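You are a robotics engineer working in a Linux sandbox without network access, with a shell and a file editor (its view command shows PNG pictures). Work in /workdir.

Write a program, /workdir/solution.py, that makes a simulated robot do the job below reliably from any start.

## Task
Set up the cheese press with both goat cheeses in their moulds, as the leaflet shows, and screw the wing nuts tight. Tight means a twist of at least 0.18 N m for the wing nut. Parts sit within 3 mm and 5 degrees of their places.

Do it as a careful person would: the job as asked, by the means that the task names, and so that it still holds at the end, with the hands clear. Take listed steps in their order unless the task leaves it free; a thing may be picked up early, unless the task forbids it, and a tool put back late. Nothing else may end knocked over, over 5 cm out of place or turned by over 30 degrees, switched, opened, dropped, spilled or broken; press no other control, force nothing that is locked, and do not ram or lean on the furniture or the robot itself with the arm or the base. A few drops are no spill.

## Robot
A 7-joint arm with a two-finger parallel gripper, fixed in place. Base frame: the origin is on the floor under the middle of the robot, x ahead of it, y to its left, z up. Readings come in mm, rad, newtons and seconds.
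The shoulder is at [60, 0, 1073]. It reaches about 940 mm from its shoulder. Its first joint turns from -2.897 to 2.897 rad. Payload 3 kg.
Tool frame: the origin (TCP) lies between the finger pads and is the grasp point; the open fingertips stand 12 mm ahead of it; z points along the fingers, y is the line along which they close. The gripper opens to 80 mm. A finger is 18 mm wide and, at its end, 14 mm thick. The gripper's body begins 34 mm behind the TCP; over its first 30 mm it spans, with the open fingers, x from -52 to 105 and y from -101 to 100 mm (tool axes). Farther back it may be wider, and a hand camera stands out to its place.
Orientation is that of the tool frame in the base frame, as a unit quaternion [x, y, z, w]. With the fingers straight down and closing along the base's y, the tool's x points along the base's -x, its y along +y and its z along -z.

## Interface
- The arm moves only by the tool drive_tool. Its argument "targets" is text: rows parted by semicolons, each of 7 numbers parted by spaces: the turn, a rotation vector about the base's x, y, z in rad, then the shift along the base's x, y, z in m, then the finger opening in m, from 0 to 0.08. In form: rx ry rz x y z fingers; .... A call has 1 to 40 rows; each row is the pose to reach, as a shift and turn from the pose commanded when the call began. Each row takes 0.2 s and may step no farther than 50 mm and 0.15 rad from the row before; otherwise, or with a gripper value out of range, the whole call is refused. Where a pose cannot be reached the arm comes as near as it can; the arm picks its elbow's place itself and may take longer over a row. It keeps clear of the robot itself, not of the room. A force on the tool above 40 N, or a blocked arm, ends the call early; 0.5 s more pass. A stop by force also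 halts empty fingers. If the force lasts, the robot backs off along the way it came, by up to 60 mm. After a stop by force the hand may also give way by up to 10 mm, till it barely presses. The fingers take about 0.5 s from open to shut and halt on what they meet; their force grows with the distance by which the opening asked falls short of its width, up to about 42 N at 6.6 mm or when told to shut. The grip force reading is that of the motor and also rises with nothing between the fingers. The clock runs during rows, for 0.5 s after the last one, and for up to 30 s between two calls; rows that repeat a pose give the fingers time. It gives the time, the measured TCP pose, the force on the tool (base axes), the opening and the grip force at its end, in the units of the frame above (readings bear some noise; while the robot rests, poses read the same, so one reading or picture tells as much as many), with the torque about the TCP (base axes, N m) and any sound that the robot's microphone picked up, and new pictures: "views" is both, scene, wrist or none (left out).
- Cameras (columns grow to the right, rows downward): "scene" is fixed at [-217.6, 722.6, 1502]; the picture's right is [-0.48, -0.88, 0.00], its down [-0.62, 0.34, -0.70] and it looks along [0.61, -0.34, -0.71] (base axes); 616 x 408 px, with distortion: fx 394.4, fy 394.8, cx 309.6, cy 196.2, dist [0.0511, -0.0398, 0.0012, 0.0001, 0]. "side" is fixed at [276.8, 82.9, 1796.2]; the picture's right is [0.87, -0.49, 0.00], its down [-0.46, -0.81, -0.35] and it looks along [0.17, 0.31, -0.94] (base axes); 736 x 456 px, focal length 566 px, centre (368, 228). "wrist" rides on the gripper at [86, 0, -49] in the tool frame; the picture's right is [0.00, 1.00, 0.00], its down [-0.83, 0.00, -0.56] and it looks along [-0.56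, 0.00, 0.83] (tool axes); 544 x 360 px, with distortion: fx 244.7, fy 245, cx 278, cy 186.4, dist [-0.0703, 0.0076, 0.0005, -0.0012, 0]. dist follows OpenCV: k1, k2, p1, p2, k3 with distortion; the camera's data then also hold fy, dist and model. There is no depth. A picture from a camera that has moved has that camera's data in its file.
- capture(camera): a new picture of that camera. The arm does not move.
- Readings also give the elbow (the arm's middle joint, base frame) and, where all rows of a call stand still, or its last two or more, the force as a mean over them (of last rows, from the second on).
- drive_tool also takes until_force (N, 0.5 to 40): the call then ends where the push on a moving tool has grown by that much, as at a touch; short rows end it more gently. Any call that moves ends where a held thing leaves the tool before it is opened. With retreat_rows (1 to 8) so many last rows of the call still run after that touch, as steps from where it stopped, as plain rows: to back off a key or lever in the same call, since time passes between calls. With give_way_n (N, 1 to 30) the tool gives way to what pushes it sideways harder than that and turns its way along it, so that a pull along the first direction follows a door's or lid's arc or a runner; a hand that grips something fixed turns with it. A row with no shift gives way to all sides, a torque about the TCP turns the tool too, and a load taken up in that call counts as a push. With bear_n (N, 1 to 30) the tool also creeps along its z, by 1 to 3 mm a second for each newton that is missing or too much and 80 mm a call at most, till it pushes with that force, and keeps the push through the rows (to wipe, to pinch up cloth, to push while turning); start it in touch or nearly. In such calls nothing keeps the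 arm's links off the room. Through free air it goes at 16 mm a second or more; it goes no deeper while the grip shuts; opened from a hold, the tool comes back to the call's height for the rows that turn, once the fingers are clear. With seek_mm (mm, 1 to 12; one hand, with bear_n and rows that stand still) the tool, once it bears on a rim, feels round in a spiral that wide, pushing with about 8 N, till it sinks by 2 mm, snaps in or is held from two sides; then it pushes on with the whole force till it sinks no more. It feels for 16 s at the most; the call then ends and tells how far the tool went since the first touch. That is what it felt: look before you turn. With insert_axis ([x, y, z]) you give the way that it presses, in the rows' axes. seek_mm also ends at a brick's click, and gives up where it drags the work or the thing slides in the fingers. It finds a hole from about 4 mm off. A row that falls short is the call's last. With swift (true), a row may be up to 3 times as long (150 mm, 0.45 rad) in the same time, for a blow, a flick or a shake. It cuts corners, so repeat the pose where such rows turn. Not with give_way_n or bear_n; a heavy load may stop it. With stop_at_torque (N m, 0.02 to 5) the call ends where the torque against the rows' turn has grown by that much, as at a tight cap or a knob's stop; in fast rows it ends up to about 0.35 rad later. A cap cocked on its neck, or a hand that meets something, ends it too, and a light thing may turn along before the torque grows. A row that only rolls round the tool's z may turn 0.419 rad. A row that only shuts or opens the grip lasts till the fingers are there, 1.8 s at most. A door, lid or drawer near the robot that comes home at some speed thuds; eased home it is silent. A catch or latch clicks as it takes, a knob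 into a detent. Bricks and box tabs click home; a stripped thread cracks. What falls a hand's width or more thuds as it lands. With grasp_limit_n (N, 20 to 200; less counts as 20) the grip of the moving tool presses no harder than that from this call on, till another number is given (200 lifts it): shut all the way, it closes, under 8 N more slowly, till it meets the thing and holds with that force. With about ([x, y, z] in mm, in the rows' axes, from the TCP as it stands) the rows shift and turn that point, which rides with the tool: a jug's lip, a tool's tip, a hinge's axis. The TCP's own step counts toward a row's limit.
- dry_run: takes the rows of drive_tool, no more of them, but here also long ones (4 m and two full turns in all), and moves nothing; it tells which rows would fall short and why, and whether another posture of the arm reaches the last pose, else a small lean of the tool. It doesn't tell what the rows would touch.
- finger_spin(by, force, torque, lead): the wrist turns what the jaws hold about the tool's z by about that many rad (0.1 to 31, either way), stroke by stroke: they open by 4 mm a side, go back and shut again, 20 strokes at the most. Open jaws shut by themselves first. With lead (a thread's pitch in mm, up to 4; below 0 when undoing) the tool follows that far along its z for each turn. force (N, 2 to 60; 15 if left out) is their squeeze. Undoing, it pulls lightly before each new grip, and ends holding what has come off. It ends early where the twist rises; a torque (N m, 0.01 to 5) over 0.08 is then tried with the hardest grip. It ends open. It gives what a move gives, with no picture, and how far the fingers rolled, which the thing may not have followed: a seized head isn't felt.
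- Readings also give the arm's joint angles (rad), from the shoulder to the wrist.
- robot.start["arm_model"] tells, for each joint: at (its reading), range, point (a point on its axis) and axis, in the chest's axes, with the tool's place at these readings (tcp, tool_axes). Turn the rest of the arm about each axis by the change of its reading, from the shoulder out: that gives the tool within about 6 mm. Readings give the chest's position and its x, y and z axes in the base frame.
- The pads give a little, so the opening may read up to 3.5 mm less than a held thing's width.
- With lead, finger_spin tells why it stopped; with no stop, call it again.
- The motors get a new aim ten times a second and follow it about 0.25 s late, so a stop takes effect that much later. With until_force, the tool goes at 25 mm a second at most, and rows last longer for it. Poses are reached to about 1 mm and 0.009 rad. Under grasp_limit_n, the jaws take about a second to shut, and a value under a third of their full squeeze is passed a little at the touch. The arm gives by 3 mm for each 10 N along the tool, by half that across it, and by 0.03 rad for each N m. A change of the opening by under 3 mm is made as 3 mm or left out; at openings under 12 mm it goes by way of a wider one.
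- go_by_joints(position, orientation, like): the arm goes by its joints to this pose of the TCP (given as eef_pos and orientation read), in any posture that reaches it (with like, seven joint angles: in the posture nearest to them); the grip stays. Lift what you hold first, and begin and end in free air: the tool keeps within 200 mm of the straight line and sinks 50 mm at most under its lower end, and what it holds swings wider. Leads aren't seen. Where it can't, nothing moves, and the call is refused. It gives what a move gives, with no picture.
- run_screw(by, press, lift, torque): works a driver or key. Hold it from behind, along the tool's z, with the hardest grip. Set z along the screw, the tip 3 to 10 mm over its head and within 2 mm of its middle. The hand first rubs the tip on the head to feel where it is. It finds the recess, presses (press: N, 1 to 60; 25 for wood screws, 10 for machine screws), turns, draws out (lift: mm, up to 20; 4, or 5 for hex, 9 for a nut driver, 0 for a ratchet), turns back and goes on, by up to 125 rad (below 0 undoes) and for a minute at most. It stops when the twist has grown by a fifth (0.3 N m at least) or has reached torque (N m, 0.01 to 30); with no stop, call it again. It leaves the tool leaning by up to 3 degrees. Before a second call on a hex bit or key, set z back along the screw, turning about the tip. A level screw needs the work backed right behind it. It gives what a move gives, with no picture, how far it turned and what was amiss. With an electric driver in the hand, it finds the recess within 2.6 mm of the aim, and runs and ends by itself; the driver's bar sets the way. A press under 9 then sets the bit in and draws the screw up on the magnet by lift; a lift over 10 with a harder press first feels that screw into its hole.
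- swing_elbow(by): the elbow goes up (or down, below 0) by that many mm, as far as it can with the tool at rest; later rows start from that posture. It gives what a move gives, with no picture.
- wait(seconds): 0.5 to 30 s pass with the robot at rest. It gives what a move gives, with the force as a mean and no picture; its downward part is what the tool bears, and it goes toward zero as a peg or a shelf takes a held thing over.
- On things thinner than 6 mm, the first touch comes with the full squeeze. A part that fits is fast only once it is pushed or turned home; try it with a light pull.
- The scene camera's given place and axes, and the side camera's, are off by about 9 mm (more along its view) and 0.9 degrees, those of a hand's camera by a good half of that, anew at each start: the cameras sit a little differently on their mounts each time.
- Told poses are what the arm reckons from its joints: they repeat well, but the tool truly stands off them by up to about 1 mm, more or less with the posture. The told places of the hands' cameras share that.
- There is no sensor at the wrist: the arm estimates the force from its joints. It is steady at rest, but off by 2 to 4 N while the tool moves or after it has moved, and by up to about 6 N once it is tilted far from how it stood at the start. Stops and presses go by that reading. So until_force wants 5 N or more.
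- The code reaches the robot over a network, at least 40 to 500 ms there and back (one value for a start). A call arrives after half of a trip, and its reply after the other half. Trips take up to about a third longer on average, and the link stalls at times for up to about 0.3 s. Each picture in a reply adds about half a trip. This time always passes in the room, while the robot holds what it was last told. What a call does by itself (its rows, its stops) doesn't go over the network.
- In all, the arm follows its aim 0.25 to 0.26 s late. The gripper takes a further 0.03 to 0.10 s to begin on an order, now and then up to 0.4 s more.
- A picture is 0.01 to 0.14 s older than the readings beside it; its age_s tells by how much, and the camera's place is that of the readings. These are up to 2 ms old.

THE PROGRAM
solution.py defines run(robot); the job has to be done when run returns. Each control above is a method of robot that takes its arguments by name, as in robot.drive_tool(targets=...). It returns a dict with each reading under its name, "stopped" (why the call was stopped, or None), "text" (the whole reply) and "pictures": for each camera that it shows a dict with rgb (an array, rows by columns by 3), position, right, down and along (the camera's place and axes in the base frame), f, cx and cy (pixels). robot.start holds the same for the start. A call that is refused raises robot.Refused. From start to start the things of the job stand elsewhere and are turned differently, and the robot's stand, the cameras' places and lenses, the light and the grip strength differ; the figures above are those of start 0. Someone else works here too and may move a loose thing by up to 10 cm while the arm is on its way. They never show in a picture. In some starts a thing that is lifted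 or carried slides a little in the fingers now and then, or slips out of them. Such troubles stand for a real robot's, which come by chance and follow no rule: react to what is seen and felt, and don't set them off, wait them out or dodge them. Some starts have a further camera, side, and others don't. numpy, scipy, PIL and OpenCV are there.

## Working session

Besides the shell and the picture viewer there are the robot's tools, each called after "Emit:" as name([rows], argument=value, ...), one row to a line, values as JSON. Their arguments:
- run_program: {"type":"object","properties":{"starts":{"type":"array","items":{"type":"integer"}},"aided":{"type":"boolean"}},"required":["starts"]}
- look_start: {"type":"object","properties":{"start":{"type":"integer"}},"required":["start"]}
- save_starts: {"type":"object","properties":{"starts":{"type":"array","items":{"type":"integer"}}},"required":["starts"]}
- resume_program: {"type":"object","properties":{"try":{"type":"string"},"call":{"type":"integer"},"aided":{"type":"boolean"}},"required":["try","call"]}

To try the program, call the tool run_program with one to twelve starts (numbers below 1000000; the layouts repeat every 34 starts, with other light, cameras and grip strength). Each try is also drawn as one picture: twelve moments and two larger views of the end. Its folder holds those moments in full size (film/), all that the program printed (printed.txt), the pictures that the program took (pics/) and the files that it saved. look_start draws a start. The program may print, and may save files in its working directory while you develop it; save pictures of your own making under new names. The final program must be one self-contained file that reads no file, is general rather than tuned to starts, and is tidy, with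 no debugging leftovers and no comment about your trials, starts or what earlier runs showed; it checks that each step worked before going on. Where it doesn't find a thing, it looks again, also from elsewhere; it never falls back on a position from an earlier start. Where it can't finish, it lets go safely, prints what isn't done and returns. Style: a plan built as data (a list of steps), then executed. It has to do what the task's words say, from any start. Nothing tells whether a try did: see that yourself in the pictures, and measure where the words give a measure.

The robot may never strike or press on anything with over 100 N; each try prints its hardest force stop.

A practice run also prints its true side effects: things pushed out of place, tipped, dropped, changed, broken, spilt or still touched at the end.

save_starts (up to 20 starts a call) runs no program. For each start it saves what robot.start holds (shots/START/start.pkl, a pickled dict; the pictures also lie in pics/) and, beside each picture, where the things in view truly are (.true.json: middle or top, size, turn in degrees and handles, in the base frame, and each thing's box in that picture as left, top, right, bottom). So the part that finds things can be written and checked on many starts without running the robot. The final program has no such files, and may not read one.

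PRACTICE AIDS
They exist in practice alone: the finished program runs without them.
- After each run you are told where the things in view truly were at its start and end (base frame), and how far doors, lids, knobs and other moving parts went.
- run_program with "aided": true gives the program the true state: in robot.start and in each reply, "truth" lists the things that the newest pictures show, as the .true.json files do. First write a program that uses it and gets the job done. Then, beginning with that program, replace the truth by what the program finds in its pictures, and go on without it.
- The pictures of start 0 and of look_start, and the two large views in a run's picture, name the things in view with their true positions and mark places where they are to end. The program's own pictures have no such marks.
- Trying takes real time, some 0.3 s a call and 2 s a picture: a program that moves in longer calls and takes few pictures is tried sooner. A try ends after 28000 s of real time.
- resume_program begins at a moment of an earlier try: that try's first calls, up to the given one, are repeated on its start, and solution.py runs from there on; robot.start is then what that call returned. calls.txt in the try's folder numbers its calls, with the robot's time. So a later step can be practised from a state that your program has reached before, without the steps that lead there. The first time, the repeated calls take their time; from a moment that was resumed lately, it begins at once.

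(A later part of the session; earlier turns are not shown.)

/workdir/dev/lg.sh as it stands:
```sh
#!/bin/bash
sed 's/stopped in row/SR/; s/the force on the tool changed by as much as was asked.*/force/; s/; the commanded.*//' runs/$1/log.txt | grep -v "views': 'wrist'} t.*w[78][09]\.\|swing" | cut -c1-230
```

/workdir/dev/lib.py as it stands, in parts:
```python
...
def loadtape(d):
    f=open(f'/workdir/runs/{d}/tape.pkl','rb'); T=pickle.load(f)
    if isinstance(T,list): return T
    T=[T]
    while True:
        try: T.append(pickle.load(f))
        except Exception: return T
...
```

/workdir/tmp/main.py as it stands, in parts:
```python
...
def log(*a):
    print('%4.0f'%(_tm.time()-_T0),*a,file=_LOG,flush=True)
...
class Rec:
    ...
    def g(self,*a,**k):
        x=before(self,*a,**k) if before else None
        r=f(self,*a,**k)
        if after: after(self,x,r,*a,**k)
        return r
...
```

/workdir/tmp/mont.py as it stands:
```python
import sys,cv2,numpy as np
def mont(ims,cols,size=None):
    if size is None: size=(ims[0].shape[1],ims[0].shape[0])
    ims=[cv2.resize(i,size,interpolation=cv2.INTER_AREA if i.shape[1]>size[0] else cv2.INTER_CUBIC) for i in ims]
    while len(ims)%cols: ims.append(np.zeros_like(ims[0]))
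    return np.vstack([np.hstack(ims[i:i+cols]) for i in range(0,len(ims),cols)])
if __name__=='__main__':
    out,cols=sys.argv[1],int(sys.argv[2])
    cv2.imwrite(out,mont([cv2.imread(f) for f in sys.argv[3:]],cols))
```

Emit:
run_program(starts=[113,118,119,120,123,124,127,128,129,132,133,135], aided=true)

```text
start 113: the program ran to its end; ended at 893 s after 310 calls; force stops 0; side effects: none; picture: runs/040_start113/film.png
truly, at the start (base frame, mm): cheese press base middle [581.0, 71.0, 802.0], turned -86.0 degrees; whey pan middle [521.0, 341.0, 757.0], turned -161.0 degrees; cheese mould middle [659.0, 410.0, 775.0], turned -90.0 degrees; fresh goat cheese middle [556.0, -140.0, 765.0], turned -90.0 degrees; wooden follower middle [639.0, -140.0, 768.0], turned -90.0 degrees; cheese mould middle [659.0, 300.0, 775.0], turned -90.0 degrees; fresh goat cheese middle [556.0, -230.0, 765.0], turned -90.0 degrees; wooden follower middle [670.0, -288.0, 766.0], turned -146.0 degrees; pressure bar middle [780.0, 425.0, 751.0], turned 92.0 degrees; wing nut middle [742.0, -102.0, 757.0], turned 57.0 degrees; wing nut middle [742.0, -247.0, 757.0], turned -179.0 degrees; mould board middle [641.0, 355.0, 748.0], turned -90.0 degrees
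truly, at the end (base frame, mm): cheese press base middle [580.0, 70.0, 802.0], turned -86.0 degrees; whey pan middle [580.0, 70.0, 764.0], turned -86.0 degrees; cheese mould middle [582.0, 29.0, 786.0], turned 62.0 degrees; fresh goat cheese middle [575.0, 113.0, 780.0], turned 116.0 degrees; wooden follower middle [577.0, 113.0, 817.0], turned -146.0 degrees; cheese mould middle [577.0, 112.0, 786.0], turned -135.0 degrees; fresh goat cheese middle [581.0, 30.0, 780.0], turned 22.0 degrees; wooden follower middle [582.0, 29.0, 817.0], turned -148.0 degrees; pressure bar middle [581.0, 71.0, 844.0], turned 94.0 degrees; wing nut middle [573.0, 172.0, 863.0], turned -57.0 degrees; wing nut middle [588.0, -31.0, 862.0], turned -139.0 degrees; cheese press leaflet middle [896.0, 45.0, 873.0], turned -92.0 degrees; mould board middle [643.0, 354.0, 748.0], turned -90.0 degrees; curd board middle [631.0, -185.0, 744.0], turned -90.0 degrees
The nut took a twist of 0.42 N m.
The nut took a twist of 0.48 N m.
The press is set up and both nuts are tight.

start 118: the program ran to its end; ended at 996 s after 332 calls; force stops 0; side effects: none; picture: runs/040_start118/film.png
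truly, at the start (base frame, mm): cheese press base middle [611.0, -137.0, 802.0], turned -98.0 degrees; whey pan middle [607.0, 73.0, 757.0], turned 175.0 degrees; cheese mould middle [625.0, 187.0, 775.0], turned -170.0 degrees; fresh goat cheese middle [556.0, -340.0, 765.0], turned -90.0 degrees; wooden follower middle [657.0, -329.0, 768.0], turned -47.0 degrees; cheese mould middle [623.0, 303.0, 773.0], turned -118.0 degrees; fresh goat cheese middle [556.0, -430.0, 765.0], turned -90.0 degrees; wooden follower middle [639.0, -430.0, 768.0], turned -90.0 degrees; pressure bar middle [737.0, 162.0, 763.0], turned -90.0 degrees; wing nut middle [717.0, -430.0, 757.0], turned 134.0 degrees; wing nut middle [737.0, -306.0, 757.0], turned -74.0 degrees
truly, at the end (base frame, mm): cheese press base middle [610.0, -137.0, 802.0], turned -98.0 degrees; whey pan middle [609.0, -137.0, 764.0], turned -98.0 degrees; cheese mould middle [615.0, -95.0, 786.0], turned 167.0 degrees; fresh goat cheese middle [614.0, -97.0, 780.0], turned 77.0 degrees; wooden follower middle [615.0, -95.0, 817.0], turned -40.0 degrees; cheese mould middle [604.0, -177.0, 786.0], turned -95.0 degrees; fresh goat cheese middle [604.0, -177.0, 780.0], turned 37.0 degrees; wooden follower middle [604.0, -177.0, 817.0], turned 92.0 degrees; pressure bar middle [610.0, -137.0, 844.0], turned -98.0 degrees; wing nut middle [624.0, -36.0, 863.0], turned -10.0 degrees; wing nut middle [595.0, -238.0, 862.0], turned -142.0 degrees; cheese press leaflet middle [898.0, -149.0, 873.0], turned -90.0 degrees; curd board middle [636.0, -379.0, 744.0], turned -91.0 degrees; mould board middle [642.0, 161.0, 748.0], turned -90.0 degrees
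Trying to set the pan on the base: the hand was stopped on its way (stopped in row 9: the held thing left the tool; the commanded pose is now the measured one).
Trying to set a wing nut on the left rod: the nut did not come up as it was held.
Looking for the nut again.
The nut took a twist of 0.42 N m.
The nut took a twist of 0.46 N m.
The press is set up and both nuts are tight.

start 119: the program ran to its end; ended at 969 s after 352 calls; force stops 0; side effects: none; picture: runs/040_start119/film.png
truly, at the start (base frame, mm): cheese press base middle [467.0, 425.0, 802.0], turned -45.0 degrees; whey pan middle [253.0, 553.0, 757.0], turned 114.0 degrees; cheese mould middle [266.0, 722.0, 775.0], turned -44.0 degrees; fresh goat cheese middle [638.0, 392.0, 761.0], turned -141.0 degrees; wooden follower middle [738.0, 382.0, 768.0], turned -34.0 degrees; cheese mould middle [356.0, 628.0, 775.0], turned -64.0 degrees; fresh goat cheese middle [662.0, 195.0, 765.0], turned -45.0 degrees; wooden follower middle [718.0, 268.0, 768.0], turned 165.0 degrees; pressure bar middle [313.0, 764.0, 763.0], turned 134.0 degrees; wing nut middle [809.0, 335.0, 749.0], turned -13.0 degrees; wing nut middle [645.0, 291.0, 757.0], turned 132.0 degrees; mould board middle [293.0, 671.0, 748.0], turned -44.0 degrees
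truly, at the end (base frame, mm): cheese press base middle [467.0, 425.0, 802.0], turned -45.0 degrees; whey pan middle [468.0, 425.0, 764.0], turned 135.0 degrees; cheese mould middle [497.0, 396.0, 786.0], turned -160.0 degrees; fresh goat cheese middle [498.0, 398.0, 780.0], turned 161.0 degrees; wooden follower middle [498.0, 396.0, 817.0], turned 125.0 degrees; cheese mould middle [438.0, 456.0, 786.0], turned -79.0 degrees; fresh goat cheese middle [438.0, 458.0, 780.0], turned 144.0 degrees; wooden follower middle [439.0, 457.0, 817.0], turned -170.0 degrees; pressure bar middle [468.0, 425.0, 844.0], turned 135.0 degrees; wing nut middle [539.0, 353.0, 863.0], turned 112.0 degrees; wing nut middle [395.0, 497.0, 863.0], turned 118.0 degrees; cheese press leaflet middle [645.0, 700.0, 873.0], turned -47.0 degrees; mould board middle [293.0, 671.0, 748.0], turned -44.0 degrees; curd board middle [684.0, 279.0, 744.0], turned -45.0 degrees
The mould stuck 8 mm above its place.
Trying to set a wing nut on the left rod: the hand was stopped on its way (stopped in row 34: the held thing left the tool; the commanded pose is now the measured one).
Looking for the nut again.
Trying to set a wing nut on the left rod: the hand was stopped on its way (stopped in row 13: the held thing left the tool; the commanded pose is now the measured one).
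Looking for the nut again.
Trying to set a wing nut on the right rod: the hand was stopped on its way (stopped in row 22: the held thing left the tool; the commanded pose is now the measured one).
Looking for the nut again.
The nut took a twist of 0.42 N m.
The nut took a twist of 0.50 N m.
The press is set up and both nuts are tight.

start 120: the program ran to its end; ended at 836 s after 297 calls; force stops 0; side effects: none; picture: runs/040_start120/film.png
truly, at the start (base frame, mm): cheese press base middle [543.0, 100.0, 802.0], turned -92.0 degrees; whey pan middle [467.0, 320.0, 757.0], turned 161.0 degrees; cheese mould middle [591.0, 534.0, 775.0], turned -162.0 degrees; fresh goat cheese middle [506.0, -90.0, 765.0], turned -90.0 degrees; wooden follower middle [679.0, -107.0, 768.0], turned -14.0 degrees; cheese mould middle [620.0, 375.0, 775.0], turned 1.0 degrees; fresh goat cheese middle [592.0, -172.0, 765.0], turned -155.0 degrees; wooden follower middle [579.0, -80.0, 768.0], turned -54.0 degrees; pressure bar middle [686.0, 405.0, 763.0], turned -90.0 degrees; wing nut middle [655.0, -28.0, 750.0], turned 131.0 degrees; wing nut middle [660.0, -291.0, 749.0], turned 102.0 degrees; curd board middle [581.0, -135.0, 744.0], turned -90.0 degrees
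truly, at the end (base frame, mm): cheese press base middle [542.0, 99.0, 802.0], turned -92.0 degrees; whey pan middle [543.0, 99.0, 764.0], turned 88.0 degrees; cheese mould middle [542.0, 57.0, 786.0], turned -21.0 degrees; fresh goat cheese middle [545.0, 140.0, 780.0], turned 131.0 degrees; wooden follower middle [543.0, 56.0, 817.0], turned 174.0 degrees; cheese mould middle [544.0, 141.0, 786.0], turned -162.0 degrees; fresh goat cheese middle [541.0, 57.0, 780.0], turned -116.0 degrees; wooden follower middle [544.0, 142.0, 817.0], turned 163.0 degrees; pressure bar middle [543.0, 99.0, 844.0], turned -92.0 degrees; wing nut middle [545.0, 201.0, 863.0], turned -84.0 degrees; wing nut middle [539.0, -3.0, 863.0], turned -67.0 degrees; cheese press leaflet middle [849.0, 126.0, 873.0], turned -87.0 degrees; mould board middle [591.0, 405.0, 748.0], turned -90.0 degrees; curd board middle [582.0, -136.0, 744.0], turned -90.0 degrees
Trying to put a cheese into the right mould: the cheese is not where it was.
Looking for the cheese again.
The nut took a twist of 0.51 N m.
The nut took a twist of 0.43 N m.
The press is set up and both nuts are tight.

start 123: the program ran to its end; ended at 841 s after 286 calls; force stops 0; side effects: none; picture: runs/040_start123/film.png
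truly, at the start (base frame, mm): cheese press base middle [538.0, -179.0, 802.0], turned -85.0 degrees; whey pan middle [451.0, 65.0, 756.0], turned 35.0 degrees; cheese mould middle [582.0, 233.0, 775.0], turned -3.0 degrees; fresh goat cheese middle [506.0, -390.0, 765.0], turned -90.0 degrees; wooden follower middle [589.0, -390.0, 768.0], turned -90.0 degrees; cheese mould middle [609.0, 50.0, 775.0], turned -90.0 degrees; fresh goat cheese middle [506.0, -480.0, 765.0], turned -90.0 degrees; wooden follower middle [610.0, -521.0, 768.0], turned 51.0 degrees; pressure bar middle [686.0, 105.0, 763.0], turned -90.0 degrees; wing nut middle [658.0, -357.0, 757.0], turned -149.0 degrees; wing nut middle [687.0, -528.0, 757.0], turned -45.0 degrees; curd board middle [581.0, -435.0, 744.0], turned -90.0 degrees
truly, at the end (base frame, mm): cheese press base middle [538.0, -179.0, 802.0], turned -85.0 degrees; whey pan middle [539.0, -179.0, 764.0], turned 95.0 degrees; cheese mould middle [541.0, -221.0, 786.0], turned 159.0 degrees; fresh goat cheese middle [537.0, -135.0, 780.0], turned -69.0 degrees; wooden follower middle [535.0, -136.0, 817.0], turned 134.0 degrees; cheese mould middle [536.0, -136.0, 786.0], turned 127.0 degrees; fresh goat cheese middle [542.0, -223.0, 780.0], turned 137.0 degrees; wooden follower middle [542.0, -222.0, 817.0], turned -104.0 degrees; pressure bar middle [539.0, -179.0, 844.0], turned -85.0 degrees; wing nut middle [530.0, -77.0, 863.0], turned -33.0 degrees; wing nut middle [546.0, -281.0, 863.0], turned -125.0 degrees; mould board middle [591.0, 105.0, 748.0], turned -90.0 degrees; cheese press leaflet middle [857.0, -189.0, 873.0], turned -90.0 degrees; curd board middle [581.0, -435.0, 744.0], turned -90.0 degrees
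The nut took a twist of 0.46 N m.
The nut took a twist of 0.52 N m.
The press is set up and both nuts are tight.

start 124: the program ran to its end; ended at 886 s after 316 calls; force stops 0; side effects: none; picture: runs/040_start124/film.png
truly, at the start (base frame, mm): cheese press base middle [550.0, 7.0, 802.0], turned -94.0 degrees; whey pan middle [503.0, 266.0, 757.0], turned 96.0 degrees; cheese mould middle [612.0, 445.0, 774.0], turned -5.0 degrees; fresh goat cheese middle [579.0, -297.0, 765.0], turned -1.0 degrees; wooden follower middle [589.0, -190.0, 768.0], turned -90.0 degrees; cheese mould middle [612.0, 197.0, 775.0], turned -28.0 degrees; fresh goat cheese middle [506.0, -280.0, 765.0], turned -90.0 degrees; wooden follower middle [657.0, -341.0, 765.0], turned -137.0 degrees; pressure bar middle [686.0, 305.0, 763.0], turned -90.0 degrees; wing nut middle [692.0, -191.0, 757.0], turned 105.0 degrees; wing nut middle [707.0, -270.0, 749.0], turned 8.0 degrees; mould board middle [591.0, 305.0, 748.0], turned -90.0 degrees
truly, at the end (base frame, mm): cheese press base middle [550.0, 5.0, 802.0], turned -94.0 degrees; whey pan middle [551.0, 5.0, 764.0], turned 86.0 degrees; cheese mould middle [547.0, -37.0, 786.0], turned -6.0 degrees; fresh goat cheese middle [546.0, -35.0, 780.0], turned -146.0 degrees; wooden follower middle [553.0, 48.0, 817.0], turned -136.0 degrees; cheese mould middle [553.0, 47.0, 786.0], turned -117.0 degrees; fresh goat cheese middle [555.0, 45.0, 780.0], turned -62.0 degrees; wooden follower middle [548.0, -38.0, 817.0], turned 74.0 degrees; pressure bar middle [551.0, 5.0, 844.0], turned -94.0 degrees; wing nut middle [543.0, -97.0, 863.0], turned -102.0 degrees; wing nut middle [557.0, 106.0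, 863.0], turned -49.0 degrees; cheese press leaflet middle [857.0, 37.0, 873.0], turned -90.0 degrees; curd board middle [581.0, -235.0, 744.0], turned -90.0 degrees; mould board middle [591.0, 305.0, 748.0], turned -90.0 degrees
Looking for the cheese again.
Trying to set a wing nut on the left rod: the nut did not come up as it was held.
Looking for the nut again.
The nut took a twist of 0.42 N m.
The nut took a twist of 0.42 N m.
The press is set up and both nuts are tight.

start 127: the program ran to its end; ended at 821 s after 283 calls; force stops 0; side effects: none; picture: runs/040_start127/film.png
truly, at the start (base frame, mm): cheese press base middle [582.0, 16.0, 802.0], turned -93.0 degrees; whey pan middle [561.0, 305.0, 757.0], turned -90.0 degrees; cheese mould middle [671.0, 403.0, 775.0], turned 8.0 degrees; fresh goat cheese middle [556.0, -190.0, 765.0], turned -90.0 degrees; wooden follower middle [638.0, -204.0, 768.0], turned -19.0 degrees; cheese mould middle [659.0, 250.0, 775.0], turned -90.0 degrees; fresh goat cheese middle [556.0, -280.0, 765.0], turned -90.0 degrees; wooden follower middle [639.0, -280.0, 768.0], turned -90.0 degrees; pressure bar middle [734.0, 236.0, 763.0], turned 92.0 degrees; wing nut middle [720.0, -126.0, 749.0], turned -129.0 degrees; wing nut middle [701.0, -233.0, 757.0], turned -89.0 degrees; curd board middle [631.0, -235.0, 744.0], turned -90.0 degrees
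truly, at the end (base frame, mm): cheese press base middle [582.0, 16.0, 802.0], turned -93.0 degrees; whey pan middle [582.0, 16.0, 764.0], turned -92.0 degrees; cheese mould middle [580.0, -25.0, 786.0], turned -28.0 degrees; fresh goat cheese middle [585.0, 60.0, 780.0], turned 169.0 degrees; wooden follower middle [585.0, 59.0, 817.0], turned -163.0 degrees; cheese mould middle [585.0, 58.0, 786.0], turned 98.0 degrees; fresh goat cheese middle [580.0, -27.0, 780.0], turned 68.0 degrees; wooden follower middle [581.0, -25.0, 817.0], turned -52.0 degrees; pressure bar middle [581.0, 16.0, 844.0], turned -93.0 degrees; wing nut middle [586.0, 118.0, 862.0], turned 39.0 degrees; wing nut middle [577.0, -86.0, 863.0], turned -156.0 degrees; curd board middle [631.0, -235.0, 744.0], turned -90.0 degrees; cheese press leaflet middle [902.0, 33.0, 873.0], turned -86.0 degrees; mould board middle [641.0, 305.0, 748.0], turned -90.0 degrees
Trying to stand the right mould in the pan: the mould did not come up as it was held.
Looking for the mould again.
The nut took a twist of 0.42 N m.
The nut took a twist of 0.42 N m.
The press is set up and both nuts are tight.

start 128: the program ran to its end; ended at 858 s after 318 calls; force stops 0; side effects: none; picture: runs/040_start128/film.png
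truly, at the start (base frame, mm): cheese press base middle [481.0, 444.0, 802.0], turned -38.0 degrees; whey pan middle [173.0, 626.0, 757.0], turned -108.0 degrees; cheese mould middle [458.0, 637.0, 775.0], turned -45.0 degrees; fresh goat cheese middle [598.0, 259.0, 765.0], turned -45.0 degrees; wooden follower middle [789.0, 357.0, 765.0], turned 150.0 degrees; cheese mould middle [272.0, 726.0, 775.0], turned -124.0 degrees; fresh goat cheese middle [662.0, 195.0, 765.0], turned -45.0 degrees; wooden follower middle [720.0, 254.0, 768.0], turned -45.0 degrees; pressure bar middle [349.0, 758.0, 763.0], turned 137.0 degrees; wing nut middle [667.0, 395.0, 757.0], turned -167.0 degrees; wing nut middle [807.0, 252.0, 749.0], turned -54.0 degrees; mould board middle [308.0, 669.0, 748.0], turned -45.0 degrees
truly, at the end (base frame, mm): cheese press base middle [481.0, 444.0, 802.0], turned -39.0 degrees; whey pan middle [482.0, 444.0, 764.0], turned -38.0 degrees; cheese mould middle [448.0, 470.0, 786.0], turned 107.0 degrees; fresh goat cheese middle [447.0, 471.0, 780.0], turned -154.0 degrees; wooden follower middle [515.0, 418.0, 817.0], turned 19.0 degrees; cheese mould middle [515.0, 418.0, 786.0], turned 106.0 degrees; fresh goat cheese middle [517.0, 418.0, 780.0], turned -39.0 degrees; wooden follower middle [448.0, 470.0, 817.0], turned -15.0 degrees; pressure bar middle [482.0, 445.0, 844.0], turned 141.0 degrees; wing nut middle [402.0, 508.0, 863.0], turned 99.0 degrees; wing nut middle [561.0, 380.0, 862.0], turned 155.0 degrees; cheese press leaflet middle [686.0, 656.0, 873.0], turned -43.0 degrees; mould board middle [308.0, 669.0, 748.0], turned -45.0 degrees; curd board middle [683.0, 280.0, 744.0], turned -45.0 degrees
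The nut took a twist of 0.43 N m.
The nut took a twist of 0.42 N m.
The press is set up and both nuts are tight.

start 129: the program ran to its end; ended at 792 s after 279 calls; force stops 0; side effects: none; picture: runs/040_start129/film.png
truly, at the start (base frame, mm): cheese press base middle [588.0, -135.0, 802.0], turned -87.0 degrees; whey pan middle [571.0, 200.0, 757.0], turned 92.0 degrees; cheese mould middle [659.0, 210.0, 775.0], turned -90.0 degrees; fresh goat cheese middle [556.0, -340.0, 765.0], turned -90.0 degrees; wooden follower middle [716.0, -298.0, 768.0], turned -48.0 degrees; cheese mould middle [499.0, 63.0, 772.0], turned -153.0 degrees; fresh goat cheese middle [556.0, -430.0, 765.0], turned -90.0 degrees; wooden follower middle [647.0, -497.0, 765.0], turned 98.0 degrees; pressure bar middle [736.0, 155.0, 763.0], turned -90.0 degrees; wing nut middle [765.0, -371.0, 749.0], turned 19.0 degrees; wing nut middle [738.0, -456.0, 757.0], turned -163.0 degrees; mould board middle [641.0, 155.0, 748.0], turned -90.0 degrees
truly, at the end (base frame, mm): cheese press base middle [588.0, -135.0, 802.0], turned -87.0 degrees; whey pan middle [588.0, -135.0, 764.0], turned -86.0 degrees; cheese mould middle [590.0, -177.0, 786.0], turned -39.0 degrees; fresh goat cheese middle [585.0, -92.0, 780.0], turned 141.0 degrees; wooden follower middle [586.0, -93.0, 817.0], turned -92.0 degrees; cheese mould middle [586.0, -93.0, 786.0], turned 135.0 degrees; fresh goat cheese middle [590.0, -178.0, 780.0], turned -58.0 degrees; wooden follower middle [591.0, -178.0, 817.0], turned 34.0 degrees; pressure bar middle [589.0, -136.0, 844.0], turned 93.0 degrees; wing nut middle [582.0, -34.0, 863.0], turned 33.0 degrees; wing nut middle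 [594.0, -237.0, 862.0], turned -171.0 degrees; curd board middle [637.0, -384.0, 744.0], turned -89.0 degrees; cheese press leaflet middle [890.0, -37.0, 873.0], turned -88.0 degrees; mould board middle [641.0, 155.0, 748.0], turned -90.0 degrees
Moving the pan to where it can be taken.
The nut took a twist of 0.45 N m.
The nut took a twist of 0.47 N m.
The press is set up and both nuts are tight.

start 132: the program ran to its end; ended at 708 s after 158 calls; force stops 0; side effects: none; picture: runs/040_start132/film.png
truly, at the start (base frame, mm): cheese press base middle [607.0, -86.0, 802.0], turned -81.0 degrees; whey pan middle [512.0, 161.0, 756.0], turned 86.0 degrees; cheese mould middle [612.0, 225.0, 775.0], turned 123.0 degrees; fresh goat cheese middle [556.0, -290.0, 765.0], turned -90.0 degrees; wooden follower middle [727.0, -222.0, 764.0], turned -110.0 degrees; cheese mould middle [622.0, 351.0, 773.0], turned -104.0 degrees; fresh goat cheese middle [566.0, -445.0, 762.0], turned 6.0 degrees; wooden follower middle [628.0, -408.0, 768.0], turned -180.0 degrees; pressure bar middle [736.0, 205.0, 763.0], turned -90.0 degrees; wing nut middle [764.0, -406.0, 748.0], turned 54.0 degrees; wing nut middle [651.0, -344.0, 757.0], turned 0.0 degrees; curd board middle [631.0, -335.0, 744.0], turned -90.0 degrees
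truly, at the end (base frame, mm): cheese press base middle [607.0, -86.0, 802.0], turned -81.0 degrees; whey pan middle [607.0, -86.0, 764.0], turned 99.0 degrees; cheese mould middle [599.0, -45.0, 786.0], turned 52.0 degrees; fresh goat cheese middle [597.0, -45.0, 780.0], turned 114.0 degrees; wooden follower middle [727.0, -222.0, 764.0], turned -110.0 degrees; cheese mould middle [613.0, -127.0, 786.0], turned -125.0 degrees; fresh goat cheese middle [598.0, -45.0, 814.0], turned 51.0 degrees; wooden follower middle [628.0, -408.0, 768.0], turned -180.0 degrees; pressure bar middle [736.0, 205.0, 763.0], turned -90.0 degrees; wing nut middle [764.0, -406.0, 748.0], turned 54.0 degrees; wing nut middle [654.0, -344.0, 757.0], turned 0.0 degrees; cheese press leaflet middle [891.0, -88.0, 873.0], turned -91.0 degrees; curd board middle [631.0, -335.0, 744.0], turned -90.0 degrees
Trying to put a cheese into the left mould: the cheese lies where the fingers can't take it.
Trying to put a cheese into the left mould: the cheese lies where the fingers can't take it.
Trying to put a cheese into the left mould: the cheese lies where the fingers can't take it.
Looking for the cheese again.
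Trying to put a cheese into the left mould: what looked like the cheese is not it.
Looking for the cheese again.
Trying to put a cheese into the left mould: what looked like the cheese is not it.
Looking for the cheese again.
Trying to put a cheese into the left mould: there is no place to look from.
Looking for the cheese again.
Trying to put a cheese into the left mould: there is no place to look from.
Looking for the cheese again.
Trying to put a cheese into the left mould: there is no place to look from.
Not done: put a cheese into the left mould; put a cheese into the right mould; put a follower on the left cheese; put a follower on the right cheese; lay the bar over the rods; set a wing nut on the left rod; set a wing nut on the right rod; run the left nut down to the bar; run the right nut down to the bar; tighten the right nut; tighten the left nut; check the finished press

start 133: the program ran to its end; ended at 757 s after 269 calls; force stops 0; side effects: none; picture: runs/040_start133/film.png
truly, at the start (base frame, mm): cheese press base middle [553.0, -128.0, 802.0], turned -88.0 degrees; whey pan middle [511.0, 262.0, 757.0], turned 78.0 degrees; cheese mould middle [609.0, 210.0, 775.0], turned -90.0 degrees; fresh goat cheese middle [506.0, -340.0, 765.0], turned -90.0 degrees; wooden follower middle [589.0, -340.0, 768.0], turned -90.0 degrees; cheese mould middle [474.0, 103.0, 775.0], turned 73.0 degrees; fresh goat cheese middle [506.0, -430.0, 765.0], turned -90.0 degrees; wooden follower middle [585.0, -444.0, 768.0], turned -131.0 degrees; pressure bar middle [690.0, 184.0, 763.0], turned 86.0 degrees; wing nut middle [650.0, -315.0, 757.0], turned 166.0 degrees; wing nut middle [675.0, -368.0, 757.0], turned 57.0 degrees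; curd board middle [581.0, -385.0, 744.0], turned -90.0 degrees
truly, at the end (base frame, mm): cheese press base middle [553.0, -127.0, 802.0], turned -88.0 degrees; whey pan middle [553.0, -128.0, 764.0], turned -88.0 degrees; cheese mould middle [554.0, -170.0, 786.0], turned 49.0 degrees; fresh goat cheese middle [554.0, -86.0, 780.0], turned 138.0 degrees; wooden follower middle [553.0, -85.0, 817.0], turned 64.0 degrees; cheese mould middle [552.0, -85.0, 786.0], turned 88.0 degrees; fresh goat cheese middle [553.0, -172.0, 780.0], turned 137.0 degrees; wooden follower middle [556.0, -171.0, 817.0], turned -4.0 degrees; pressure bar middle [553.0, -128.0, 844.0], turned -88.0 degrees; wing nut middle [549.0, -26.0, 863.0], turned -131.0 degrees; wing nut middle [557.0, -229.0, 862.0], turned -131.0 degrees; cheese press leaflet middle [855.0, -89.0, 873.0], turned -94.0 degrees; mould board middle [591.0, 155.0, 748.0], turned -90.0 degrees; curd board middle [581.0, -385.0, 744.0], turned -90.0 degrees
The nut took a twist of 0.45 N m.
The nut took a twist of 0.42 N m.
The press is set up and both nuts are tight.

start 135: the program ran to its end; ended at 1201 s after 408 calls; force stops 0; side effects: none; picture: runs/040_start135/film.png
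truly, at the start (base frame, mm): cheese press base middle [552.0, 373.0, 802.0], turned -53.0 degrees; whey pan middle [301.0, 522.0, 757.0], turned 108.0 degrees; cheese mould middle [320.0, 712.0, 775.0], turned -47.0 degrees; fresh goat cheese middle [669.0, 188.0, 765.0], turned -45.0 degrees; wooden follower middle [705.0, 248.0, 768.0], turned -47.0 degrees; cheese mould middle [390.0, 599.0, 775.0], turned -36.0 degrees; fresh goat cheese middle [733.0, 124.0, 765.0], turned -45.0 degrees; wooden follower middle [880.0, 181.0, 765.0], turned 7.0 degrees; pressure bar middle [425.0, 743.0, 758.0], turned 147.0 degrees; wing nut middle [749.0, 353.0, 749.0], turned 56.0 degrees; wing nut middle [773.0, 309.0, 757.0], turned 85.0 degrees
truly, at the end (base frame, mm): cheese press base middle [552.0, 373.0, 802.0], turned -53.0 degrees; whey pan middle [553.0, 373.0, 764.0], turned 127.0 degrees; cheese mould middle [579.0, 340.0, 786.0], turned 49.0 degrees; fresh goat cheese middle [528.0, 409.0, 780.0], turned -63.0 degrees; wooden follower middle [527.0, 408.0, 817.0], turned -86.0 degrees; cheese mould middle [528.0, 407.0, 786.0], turned -59.0 degrees; fresh goat cheese middle [581.0, 341.0, 780.0], turned -113.0 degrees; wooden follower middle [579.0, 340.0, 816.0], turned -92.0 degrees; pressure bar middle [553.0, 373.0, 843.0], turned -53.0 degrees; wing nut middle [614.0, 292.0, 862.0], turned 113.0 degrees; wing nut middle [490.0, 454.0, 863.0], turned 1.0 degrees; cheese press leaflet middle [754.0, 570.0, 873.0], turned -45.0 degrees; mould board middle [371.0, 613.0, 748.0], turned -46.0 degrees; curd board middle [754.0, 209.0, 744.0], turned -45.0 degrees
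Looking for the mould again.
Trying to lay the bar over the rods: the bar did not come up as it was held.
Looking for the bar again.
Moving the bar to where it can be taken.
Moving the bar to where it can be taken.
Looking for the bar again.
Moving the bar to where it can be taken.
Moving the bar to where it can be taken.
Trying to lay the bar over the rods: the bar is not where it was.
Looking for the bar again.
Moving the bar to where it can be taken.
Moving the bar to where it can be taken.
Trying to lay the bar over the rods: the bar is not where it was.
Looking for the bar again.
The nut took a twist of 0.54 N m.
The nut took a twist of 0.42 N m.
The press is set up and both nuts are tight.
```

```bash
cd /workdir; dev/lg.sh 040_start132 | awk '/STEP put a cheese/{f=1} f' | cut -c1-200 | head -75
```

```text
 556 STEP put a cheese into the left mould call 55
 566 INSPECT cheese True q0.94 [556.0 -289.9 764.6] d[0.3 0.9 -0.6] r[-0.9 -0.3 -6.5] tilt 1 roll 1 err[0.0 0.1 -0.4] tilt 0.7/0
 570 CHOOSE cheese final w46 o60 c1.0  lean 1
 577 #58 drive 10 {'views': 'wrist'} t216 [556.8 -290.5 807.9] F[-1.0 -1.2 -0.6] M-0.03 w58.9 g0.1 q3 0.11 q7 -2.27 
 577 REFIT cheese q0.94 d[0.2 0.1 0.2] r[0.3 -0.4 -0.0] err[0.1 0.1 -0.1] tilt 0.4/0
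 580 #59 drive 5 {'until_force': 8} t218 [556.0 -290.0 779.8] F[-0.1 0.9 0.2] M-0.04 w58.9 g0.0 q3 0.11 q7 -2.27 
 582 #60 drive 4  t220 [556.0 -290.0 779.9] F[-0.2 0.9 0.1] M-0.03 w45.3 g3.8 q3 0.11 q7 -2.27 
 586 #61 drive 5  t222 [555.8 -289.5 799.4] F[-1.1 -0.7 -0.8] M-0.03 w45.3 g4.0 q3 0.12 q7 -2.28 
 598 #62 drive 27 {'views': 'wrist'} t229 [600.7 -44.4 855.0] F[-0.9 0.5 -2.0] M0.11 w45.3 g3.6 q3 -0.14 q7 0.74 
 598 EXAM q0.94 d[-0.4 0.4 -0.4] r[-0.6 -0.8 -0.2]
 598 REFIT mould q0.73 d[0.1 0.6 -0.1] r[-0.1 0.0 -0.0] err[-0.0 0.5 0.8] tilt 0.7/0
 601 #63 drive 1  t230 [600.4 -43.8 854.7] F[-1.0 0.3 -0.2] M0.09 w45.3 g4.2 q3 -0.14 q7 0.74 
 606 #64 drive 8 {'until_force': 6.0} t233 [600.2 -42.6 828.8] F[0.5 -0.8 -0.9] M-0.10 w45.3 g3.9 q3 -0.17 q7 0.74 
 606 LETGO gap 34.2 lean 1
 608 #65 drive 2  t235 [600.2 -42.6 829.0] F[0.6 -0.8 -0.4] M-0.10 w56.3 g0.0 q3 -0.17 q7 0.74 
 611 #66 drive 5 {'views': 'wrist'} t237 [600.4 -42.3 874.3] F[-0.4 -0.5 -0.3] M-0.14 w56.3 g0.1 q3 -0.19 q7 0.76 
 611 REFIT cheese q0.42 d[-0.4 -0.1 -0.0] r[1.7 -0.9 -0.0] err[2.2 1.2 -0.0] tilt 1.9/0
 624 REFIT base q0.84 d[-0.0 -0.0 0.0] r[-0.0 -0.0 -0.1] err[-0.4 -0.3 0.1] tilt 0.1/0
 626 INSPECT cheese True q0.86 [596.5 -45.1 779.8] d[-3.3 -1.5 -0.1] r[-0.4 2.0 -0.5] tilt 2 roll 2 err[-0.5 -0.1 -0.2] tilt 1.7/0
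 626 SEATED cheese -1 False q0.86 [1.4 -3.7 -0.2] tilt 1.7
 627 NOCHOICE cheese
 633 SETBACK the cheese lies where the fingers can't take it
 633 STEP free the hand call 68
 639 #69 drive 2  t253 [600.7 -40.1 852.4] F[-1.4 0.7 -0.2] M-0.06 w80.0 g0.0 q3 0.22 q7 -1.29 
 641 #70 drive 5  t255 [600.4 -40.2 889.8] F[-0.4 0.0 -1.5] M-0.16 w80.0 g0.1 q3 0.24 q7 -1.32 
 641 STEP put a cheese into the left mould call 70
 641 SEATED cheese -1 False q0.86 [1.4 -3.7 -0.2] tilt 1.7
 652 INSPECT cheese True q0.94 [565.9 -444.4 761.3] d[0.4 0.9 -1.1] r[-1.7 0.5 -2.7] tilt 14 roll -14 err[-0.1 0.6 -0.7] tilt 14.3/15
 655 CHOOSE cheese final w46 o60 c1.0  lean 14
 665 #73 drive 31 {'views': 'wrist'} t275 [565.8 -448.3 811.1] F[-0.7 0.0 -1.8] M-0.07 w58.9 g0.1 q3 -0.26 q7 0.64 
 665 REFIT cheese q0.92 d[-0.2 -0.3 0.3] r[-0.2 0.5 -0.2] err[-0.2 0.4 -0.4] tilt 14.1/15
 668 #74 drive 6 {'until_force': 8} t278 [566.3 -448.0 776.1] F[-1.1 0.1 -1.0] M-0.19 w58.9 g0.1 q3 -0.26 q7 0.65 
 670 #75 drive 4  t280 [566.4 -448.0 776.3] F[-0.9 -0.3 -0.9] M-0.18 w45.0 g3.0 q3 -0.26 q7 0.65 
 673 #76 drive 5  t282 [566.6 -447.9 796.6] F[-1.5 -0.9 -1.7] M-0.01 w45.0 g3.3 q3 -0.26 q7 0.65 
 684 #77 drive 17 {'views': 'wrist'} t287 [599.9 -43.3 854.0] F[-1.3 0.0 -1.7] M-0.03 w45.0 g2.5 q3 -0.10 q7 0.77 
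 684 EXAM q0.94 d[-0.2 0.2 -0.2] r[0.2 0.7 0.1]
 684 REFIT mould q0.77 d[-1.1 -0.3 -0.1] r[0.8 -0.5 0.1] err[-0.4 0.8 0.7] tilt 0.8/0
 687 #78 drive 1  t288 [598.3 -42.7 854.6] F[0.1 -0.9 -1.8] M-0.06 w45.0 g3.3 q3 -0.10 q7 0.78 
 691 #79 drive 8 {'until_force': 6.0} t291 [597.7 -43.6 829.2] F[-1.2 0.0 -0.7] M0.04 w45.0 g2.7 q3 -0.10 q7 0.77 
 691 LETGO gap 34.2 lean 1
 694 #80 drive 2  t293 [597.8 -43.6 828.3] F[-0.4 0.9 0.6] M0.04 w56.0 g0.0 q3 -0.10 q7 0.77 
 697 #81 drive 5 {'views': 'wrist'} t295 [597.5 -43.9 873.4] F[0.1 -0.4 -0.3] M-0.19 w56.0 g0.1 q3 -0.11 q7 0.79 
 697 REFIT cheese q0.04 d[0.0 0.0 0.0] r[0.0 0.0 0.0] err[1.2 0.8 0.0] tilt 0.1/0
 707 REFIT base q0.81 d[-0.0 0.7 0.0] r[0.0 -0.0 0.1] err[-0.4 0.4 0.1] tilt 0.0/0
 712 INSPECT cheese True q0.59 [596.3 -43.3 778.4] d[6.0 12.3 5.5] r[42.3 -34.4 7.4] tilt 54 roll 6 err[-0.7 1.7 -1.6] tilt 54.4/0
 712 SEATED cheese -1 False q0.59 [-0.6 -1.7 -1.7] tilt 54.4
 712 NOCHOICE cheese
 717 SETBACK the cheese lies where the fingers can't take it
 717 STEP free the hand call 83
 724 #84 drive 2  t312 [600.6 -41.8 852.6] F[0.2 -0.2 -0.5] M0.03 w80.0 g0.1 q3 0.10 q7 -0.99 
 726 #85 drive 5  t314 [600.6 -41.8 890.9] F[-0.3 -0.1 -1.6] M-0.08 w80.0 g0.1 q3 0.11 q7 -1.00 
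 726 STEP put a cheese into the left mould call 85
 726 SEATED cheese -1 True q0.86 [0.6 -1.9 -0.2] tilt 1.7
 726 SEATED cheese -1 False q0.59 [-0.6 -1.7 -1.7] tilt 54.4
 739 REFIT base q0.81 d[0.2 -0.3 -0.0] r[0.0 0.0 -0.0] err[-0.2 0.1 0.1] tilt 0.0/0
 740 INSPECT cheese True q0.51 [591.6 -51.2 777.2] d[-11.1 -16.5 1.8] r[-39.3 18.7 -14.7] tilt 43 roll -21 err[-5.4 -6.2 -2.8] tilt 42.6/0
 740 SEATED cheese -1 False q0.51 [6.1 -7.9 -2.8] tilt 42.6
 740 NOCHOICE cheese
 742 SETBACK the cheese lies where the fingers can't take it
 742 STEP free the hand call 87
 745 #88 drive 2  t326 [623.4 -50.1 847.4] F[-1.1 -1.4 -1.1] M-0.15 w80.0 g0.0 q3 -0.11 q7 0.65 
 746 #89 drive 5  t328 [623.1 -49.7 890.2] F[-0.3 -0.9 -2.3] M-0.01 w80.0 g0.0 q3 -0.12 q7 0.66 
 746 STEP put a cheese into the left mould call 89
 746 SEATED cheese -1 False q0.51 [6.1 -7.9 -2.8] tilt 42.6
 746 SEATED cheese -1 False q0.59 [-0.6 -1.7 -1.7] tilt 54.4
 757 REFIT base q0.81 d[-0.1 -0.1 0.0] r[-0.0 -0.0 -0.1] err[-0.2 -0.0 0.1] tilt 0.0/0
 761 INSPECT cheese False q0.59 [596.6 -43.7 778.4] d[-0.0 -0.1 -0.0] r[-0.0 -0.0 -0.1] tilt 54 roll 6 err[-0.4 1.3 -1.6] tilt 54.4/0
 888 REFOUND cheese q0.00 [929.4 -279.2 753.9] tilt 82 roll 0
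 905 INSPECT cheese False q0.00 [929.4 -279.2 753.9] d[0.0 0.0 0.0] r[0.0 0.0 0.0] tilt 82 roll 0 err[332.4 -234.2 -26.1] tilt 81.6/0
 905 SETBACK what looked like the cheese is not it
 905 STEP free the hand call 99
 908 #100 drive 2  t411 [849.5 -344.1 952.2] F[-0.2 0.9 -1.4] M-0.11 w80.0 g0.2 q3 0.10 q7 -1.84 
 909 #101 drive 2  t412 [849.9 -343.3 953.1] F[-0.9 1.6 -1.6] M-0.12 w80.0 g0.1 q3 0.09 q7 -1.84 
 909 STEP put a cheese into the left mould call 101
1047 REFOUND cheese q0.00 [931.2 -278.7 753.7] tilt 80 roll 0
```

```bash
cd /workdir && cat dev/sum.py; python3 - <<'EOF'
import sys; sys.path.insert(0,'/workdir/dev')
from lib import *
T=loadtape('040_start133')
tr=[r['truth'] for n,k,r in T if r.get('truth')][-1]
for t in tr[:4]: print(t)
EOF
ls shots/0 shots/0/* | head; python3 -c "
import json,glob
f=glob.glob('/workdir/shots/0/**/*.true.json',recursive=True)[0]; d=json.load(open(f)); print(str(d)[:1500])"
```

```text
# summary of runs: python3 dev/sum.py 024
import sys,glob,re,pickle,numpy as np
for d in sorted(glob.glob(f'/workdir/runs/{sys.argv[1]}_start*'),key=lambda d:int(d.split('start')[1])):
    if len(sys.argv)>2 and d.split('start')[1] not in sys.argv[2:]: continue
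    P=open(d+'/printed.txt').read().strip().split('\n')
    try: L=open(d+'/log.txt').read()
    except Exception: L=''
    print('==',d.split('/')[-1],'calls',L.count(' #'),'40N',L.count('limit at 40'),'short',L.count('SHORT'),'cheese g',re.findall(r'drive 4  t\d+.* w4[3-6]\.\d g([0-9.]+)',L)[:4],'twists',re.findall(r'twist of ([0-9.]+)','\n'.join(P)),'DONE' if 'is set up' in P[-1] else 'NOT DONE')
    for l in P:
        if 'took a twist' not in l and 'is set up' not in l: print('    ',l.replace('Trying to ','').replace('; the commanded pose is now the measured one','')[:150])
{'name': 'cheese press base', 'centre': [553.0, -127.0, 802.0], 'size': [240.0, 110.0, 124.0], 'yaw': -88.0, 'tilt': 0, 'foot_top_z': [740.0, 863.0]}
{'name': 'whey pan', 'centre': [553.0, -128.0, 764.0], 'size': [166.0, 78.0, 18.0], 'yaw': -88.0, 'tilt': 0, 'foot_top_z': [755.0, 773.0]}
{'name': 'cheese mould', 'centre': [554.0, -170.0, 786.0], 'size': [56.0, 56.0, 55.0], 'yaw': 49.0, 'tilt': 0, 'foot_top_z': [759.0, 814.0]}
{'name': 'fresh goat cheese', 'centre': [554.0, -86.0, 780.0], 'size': [46.0, 46.0, 34.0], 'yaw': 138.0, 'tilt': 0, 'foot_top_z': [763.0, 797.0]}
shots/0/start.pkl

shots/0:
pics
start.pkl

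shots/0/pics:
000_scene.json
000_scene.png
000_scene.true.json
{'time_s': 0.0, 'things': [{'name': 'cheese press base', 'centre': [511.0, 395.0, 802.0], 'size': [240.0, 110.0, 124.0], 'yaw': -42.0, 'tilt': 0, 'foot_top_z': [740.0, 863.0], 'box': [476, 138, 569, 270]}, {'name': 'whey pan', 'centre': [197.0, 634.0, 757.0], 'size': [166.0, 78.0, 18.0], 'yaw': -74.0, 'tilt': 0, 'foot_top_z': [748.0, 766.0]}, {'name': 'cheese mould', 'centre': [337.0, 665.0, 775.0], 'size': [56.0, 56.0, 55.0], 'yaw': -127.0, 'tilt': 0, 'foot_top_z': [748.0, 803.0]}, {'name': 'fresh goat cheese', 'centre': [634.0, 223.0, 765.0], 'size': [46.0, 46.0, 34.0], 'yaw': -45.0, 'tilt': 0, 'foot_top_z': [748.0, 782.0], 'box': [424, 223, 458, 254]}, {'name': 'wooden follower', 'centre': [827.0, 294.0, 768.0], 'size': [48.0, 48.0, 40.0], 'yaw': 76.0, 'tilt': 0, 'foot_top_z': [748.0, 788.0], 'box': [432, 286, 447, 309]}, {'name': 'cheese mould', 'centre': [412.0, 576.0, 775.0], 'size': [56.0, 56.0, 55.0], 'yaw': -87.0, 'tilt': 0, 'foot_top_z': [748.0, 803.0]}, {'name': 'fresh goat cheese', 'centre': [697.0, 160.0, 765.0], 'size': [46.0, 46.0, 34.0], 'yaw': -45.0, 'tilt': 0, 'foot_top_z': [748.0, 782.0], 'box': [381, 248, 411, 271]}, {'name': 'wooden follower', 'centre': [745.0, 351.0, 768.0], 'size': [48.0, 48.0, 40.0], 'yaw': 27.0, 'tilt': 0, 'foot_top_z': [748.0, 788.0], 'box': [460, 261, 490, 289]}, {'name': 'pressure bar', 'centre': [411.0, 701.0, 763.0], 'size': [236.0, 30.0, 14.0], 'yaw': -45.0, 'tilt': 0, 'foot_top_z': [756.0, 770.0]}, {'name': 'wing nut', 'centre'
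```

View /workdir/runs/040_start133/film.png

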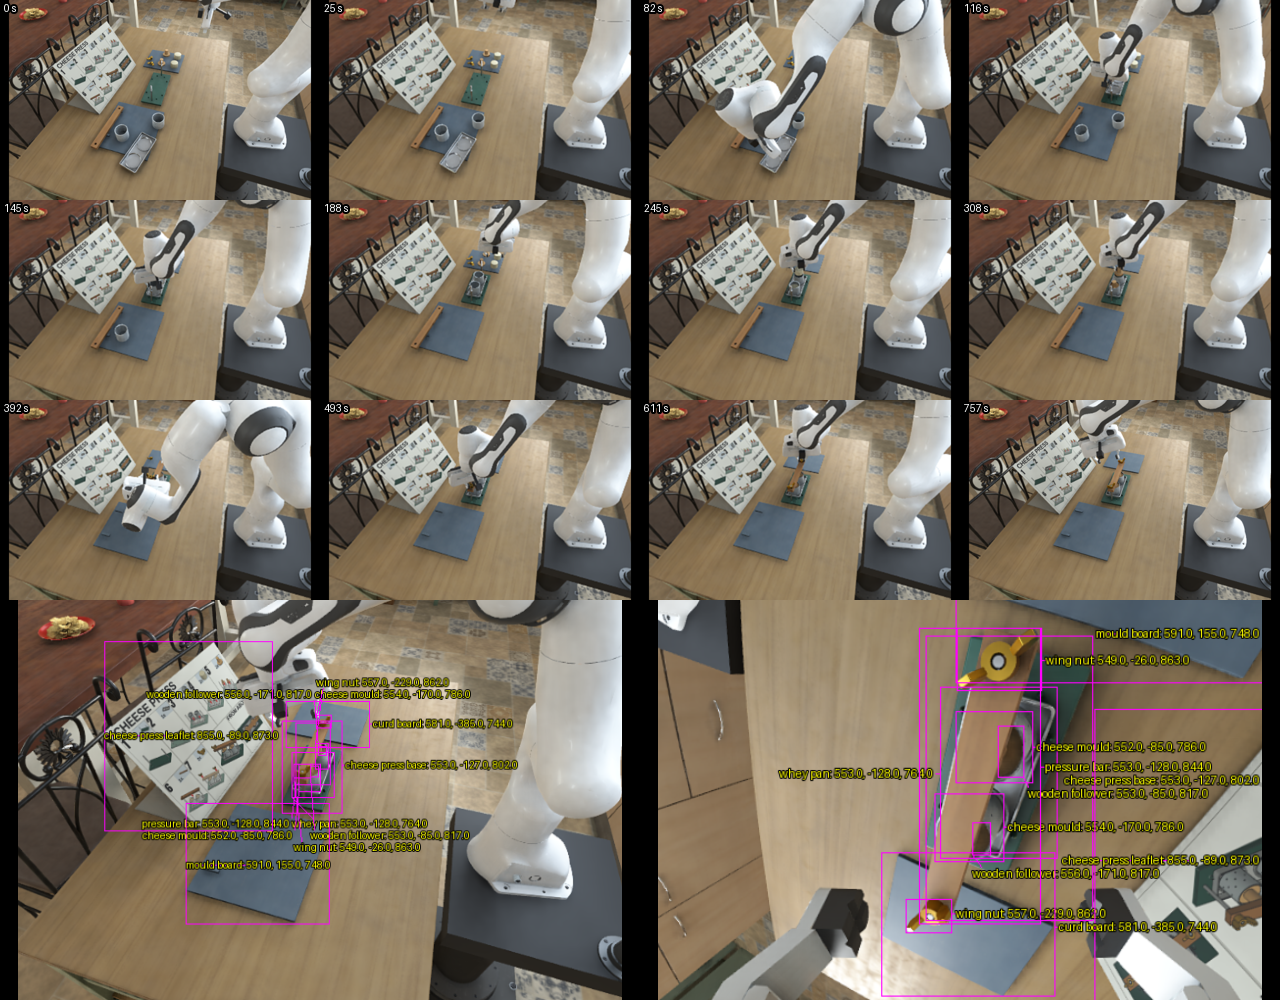

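```bash
cd /workdir && cat > dev/offs.py <<'EOF'
# offsets of parts from their nominal places at the end of aided traced runs: python3 dev/offs.py 040 034
import sys,glob,re,ast,numpy as np
A={}
for run in sys.argv[1:]:
  for d in sorted(glob.glob(f'/workdir/runs/{run}_start*')):
    L=[l for l in open(d+'/log.txt') if ' END ' in l]
    if not L: continue
    E=ast.literal_eval(L[-1].split('END ')[1]); g=lambda n:[np.array(c[:2]) for a,c,t in E if a==n]
    nuts=[np.array(c[:2]) for a,c,t in E if a==' nut' and c[2]>850]
    if len(nuts)<2 or not g('base'): continue
    o=(nuts[0]+nuts[1]+g('base')[0])/3; u=(nuts[0]-nuts[1]); u/=np.linalg.norm(u); u*=-np.sign(u[1]); R=np.array([u,[-u[1],u[0]]])
    out=[]
    loc=lambda p:R@(p-o)
    M={np.sign(loc(p)[0]):loc(p) for p in g('ould')}
    for n in (' pan','ould','eese','ower',' bar'):
        for p in g(n):
            q=loc(p); s=np.sign(q[0]); e=q-(0 if n in(' pan',' bar') else np.array([42*s,0]))
            A.setdefault(n,[]).append(np.r_[e*(s if n not in(' pan',' bar') else 1,1),np.linalg.norm(e)]); out.append('%s %.1f'%(n,np.linalg.norm(e)))
            if n in('eese','ower') and s in M: r=q-M[s]; A.setdefault(n+'/mould',[]).append(np.r_[r,np.linalg.norm(r)])
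    if len(sys.argv)==2: print(d[-12:],*out)
for n,a in A.items():
    a=np.array(a); print('%-11s n %d mean %s sd %s  |e| median %.1f p90 %.1f max %.1f  >3: %d'%(n,len(a),a[:,:2].mean(0).round(2),a[:,:2].std(0).round(2),np.median(a[:,2]),np.percentile(a[:,2],90),a[:,2].max(),(a[:,2]>3).sum()))
EOF
python3 dev/offs.py 024 026 031 034 040; python3 dev/offs.py 040 | head -12
```

```text
 pan        n 50 mean [0.14 0.4 ] sd [0.5  0.53]  |e| median 0.7 p90 1.2 max 1.4  >3: 0
ould        n 100 mean [0.06 0.5 ] sd [0.7  0.78]  |e| median 1.0 p90 1.7 max 2.4  >3: 0
eese        n 100 mean [0.46 0.54] sd [1.35 1.62]  |e| median 2.0 p90 3.2 max 4.0  >3: 16
eese/mould  n 100 mean [-0.01  0.03] sd [1.22 1.22]  |e| median 1.4 p90 2.2 max 3.2  >3: 2
ower        n 100 mean [0.39 0.91] sd [0.84 1.07]  |e| median 1.5 p90 2.6 max 3.4  >3: 2
ower/mould  n 100 mean [0.06 0.41] sd [0.76 0.71]  |e| median 1.0 p90 1.4 max 2.2  >3: 0
 bar        n 50 mean [0.08 0.77] sd [0.54 0.45]  |e| median 1.0 p90 1.5 max 1.7  >3: 0
040_start113  pan 0.5 ould 1.5 ould 0.3 eese 2.4 eese 2.9 ower 0.8 ower 1.5  bar 0.9
040_start118  pan 0.7 ould 0.8 ould 1.6 eese 2.3 eese 1.6 ower 0.8 ower 1.6  bar 0.3
040_start119  pan 1.0 ould 0.8 ould 1.5 eese 3.0 eese 3.4 ower 1.5 ower 2.9  bar 1.0
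040_start120  pan 1.0 ould 1.2 ould 0.8 eese 2.0 eese 0.2 ower 2.5 ower 1.3  bar 1.0
040_start123  pan 1.0 ould 0.3 ould 1.7 eese 3.1 eese 2.2 ower 1.2 ower 1.3  bar 1.0
040_start124  pan 1.1 ould 0.3 ould 0.4 eese 2.5 eese 2.6 ower 1.4 ower 1.2  bar 1.1
040_start127  pan 0.3 ould 1.0 ould 1.5 eese 2.5 eese 1.1 ower 1.8 ower 1.5  bar 0.7
040_start128  pan 0.7 ould 0.7 ould 1.0 eese 1.7 eese 3.0 ower 1.0 ower 0.7  bar 1.2
040_start129  pan 0.3 ould 0.5 ould 0.6 eese 1.5 eese 0.9 ower 0.6 ower 0.9  bar 1.2
040_start133  pan 0.7 ould 1.0 ould 0.7 eese 2.7 eese 3.2 ower 1.7 ower 2.2  bar 0.7
040_start135  pan 1.0 ould 1.5 ould 1.7 eese 3.1 eese 3.7 ower 1.7 ower 1.5  bar 1.0
 pan        n 11 mean [0.2  0.38] sd [0.37 0.55]  |e| median 0.7 p90 1.0 max 1.1  >3: 0
```

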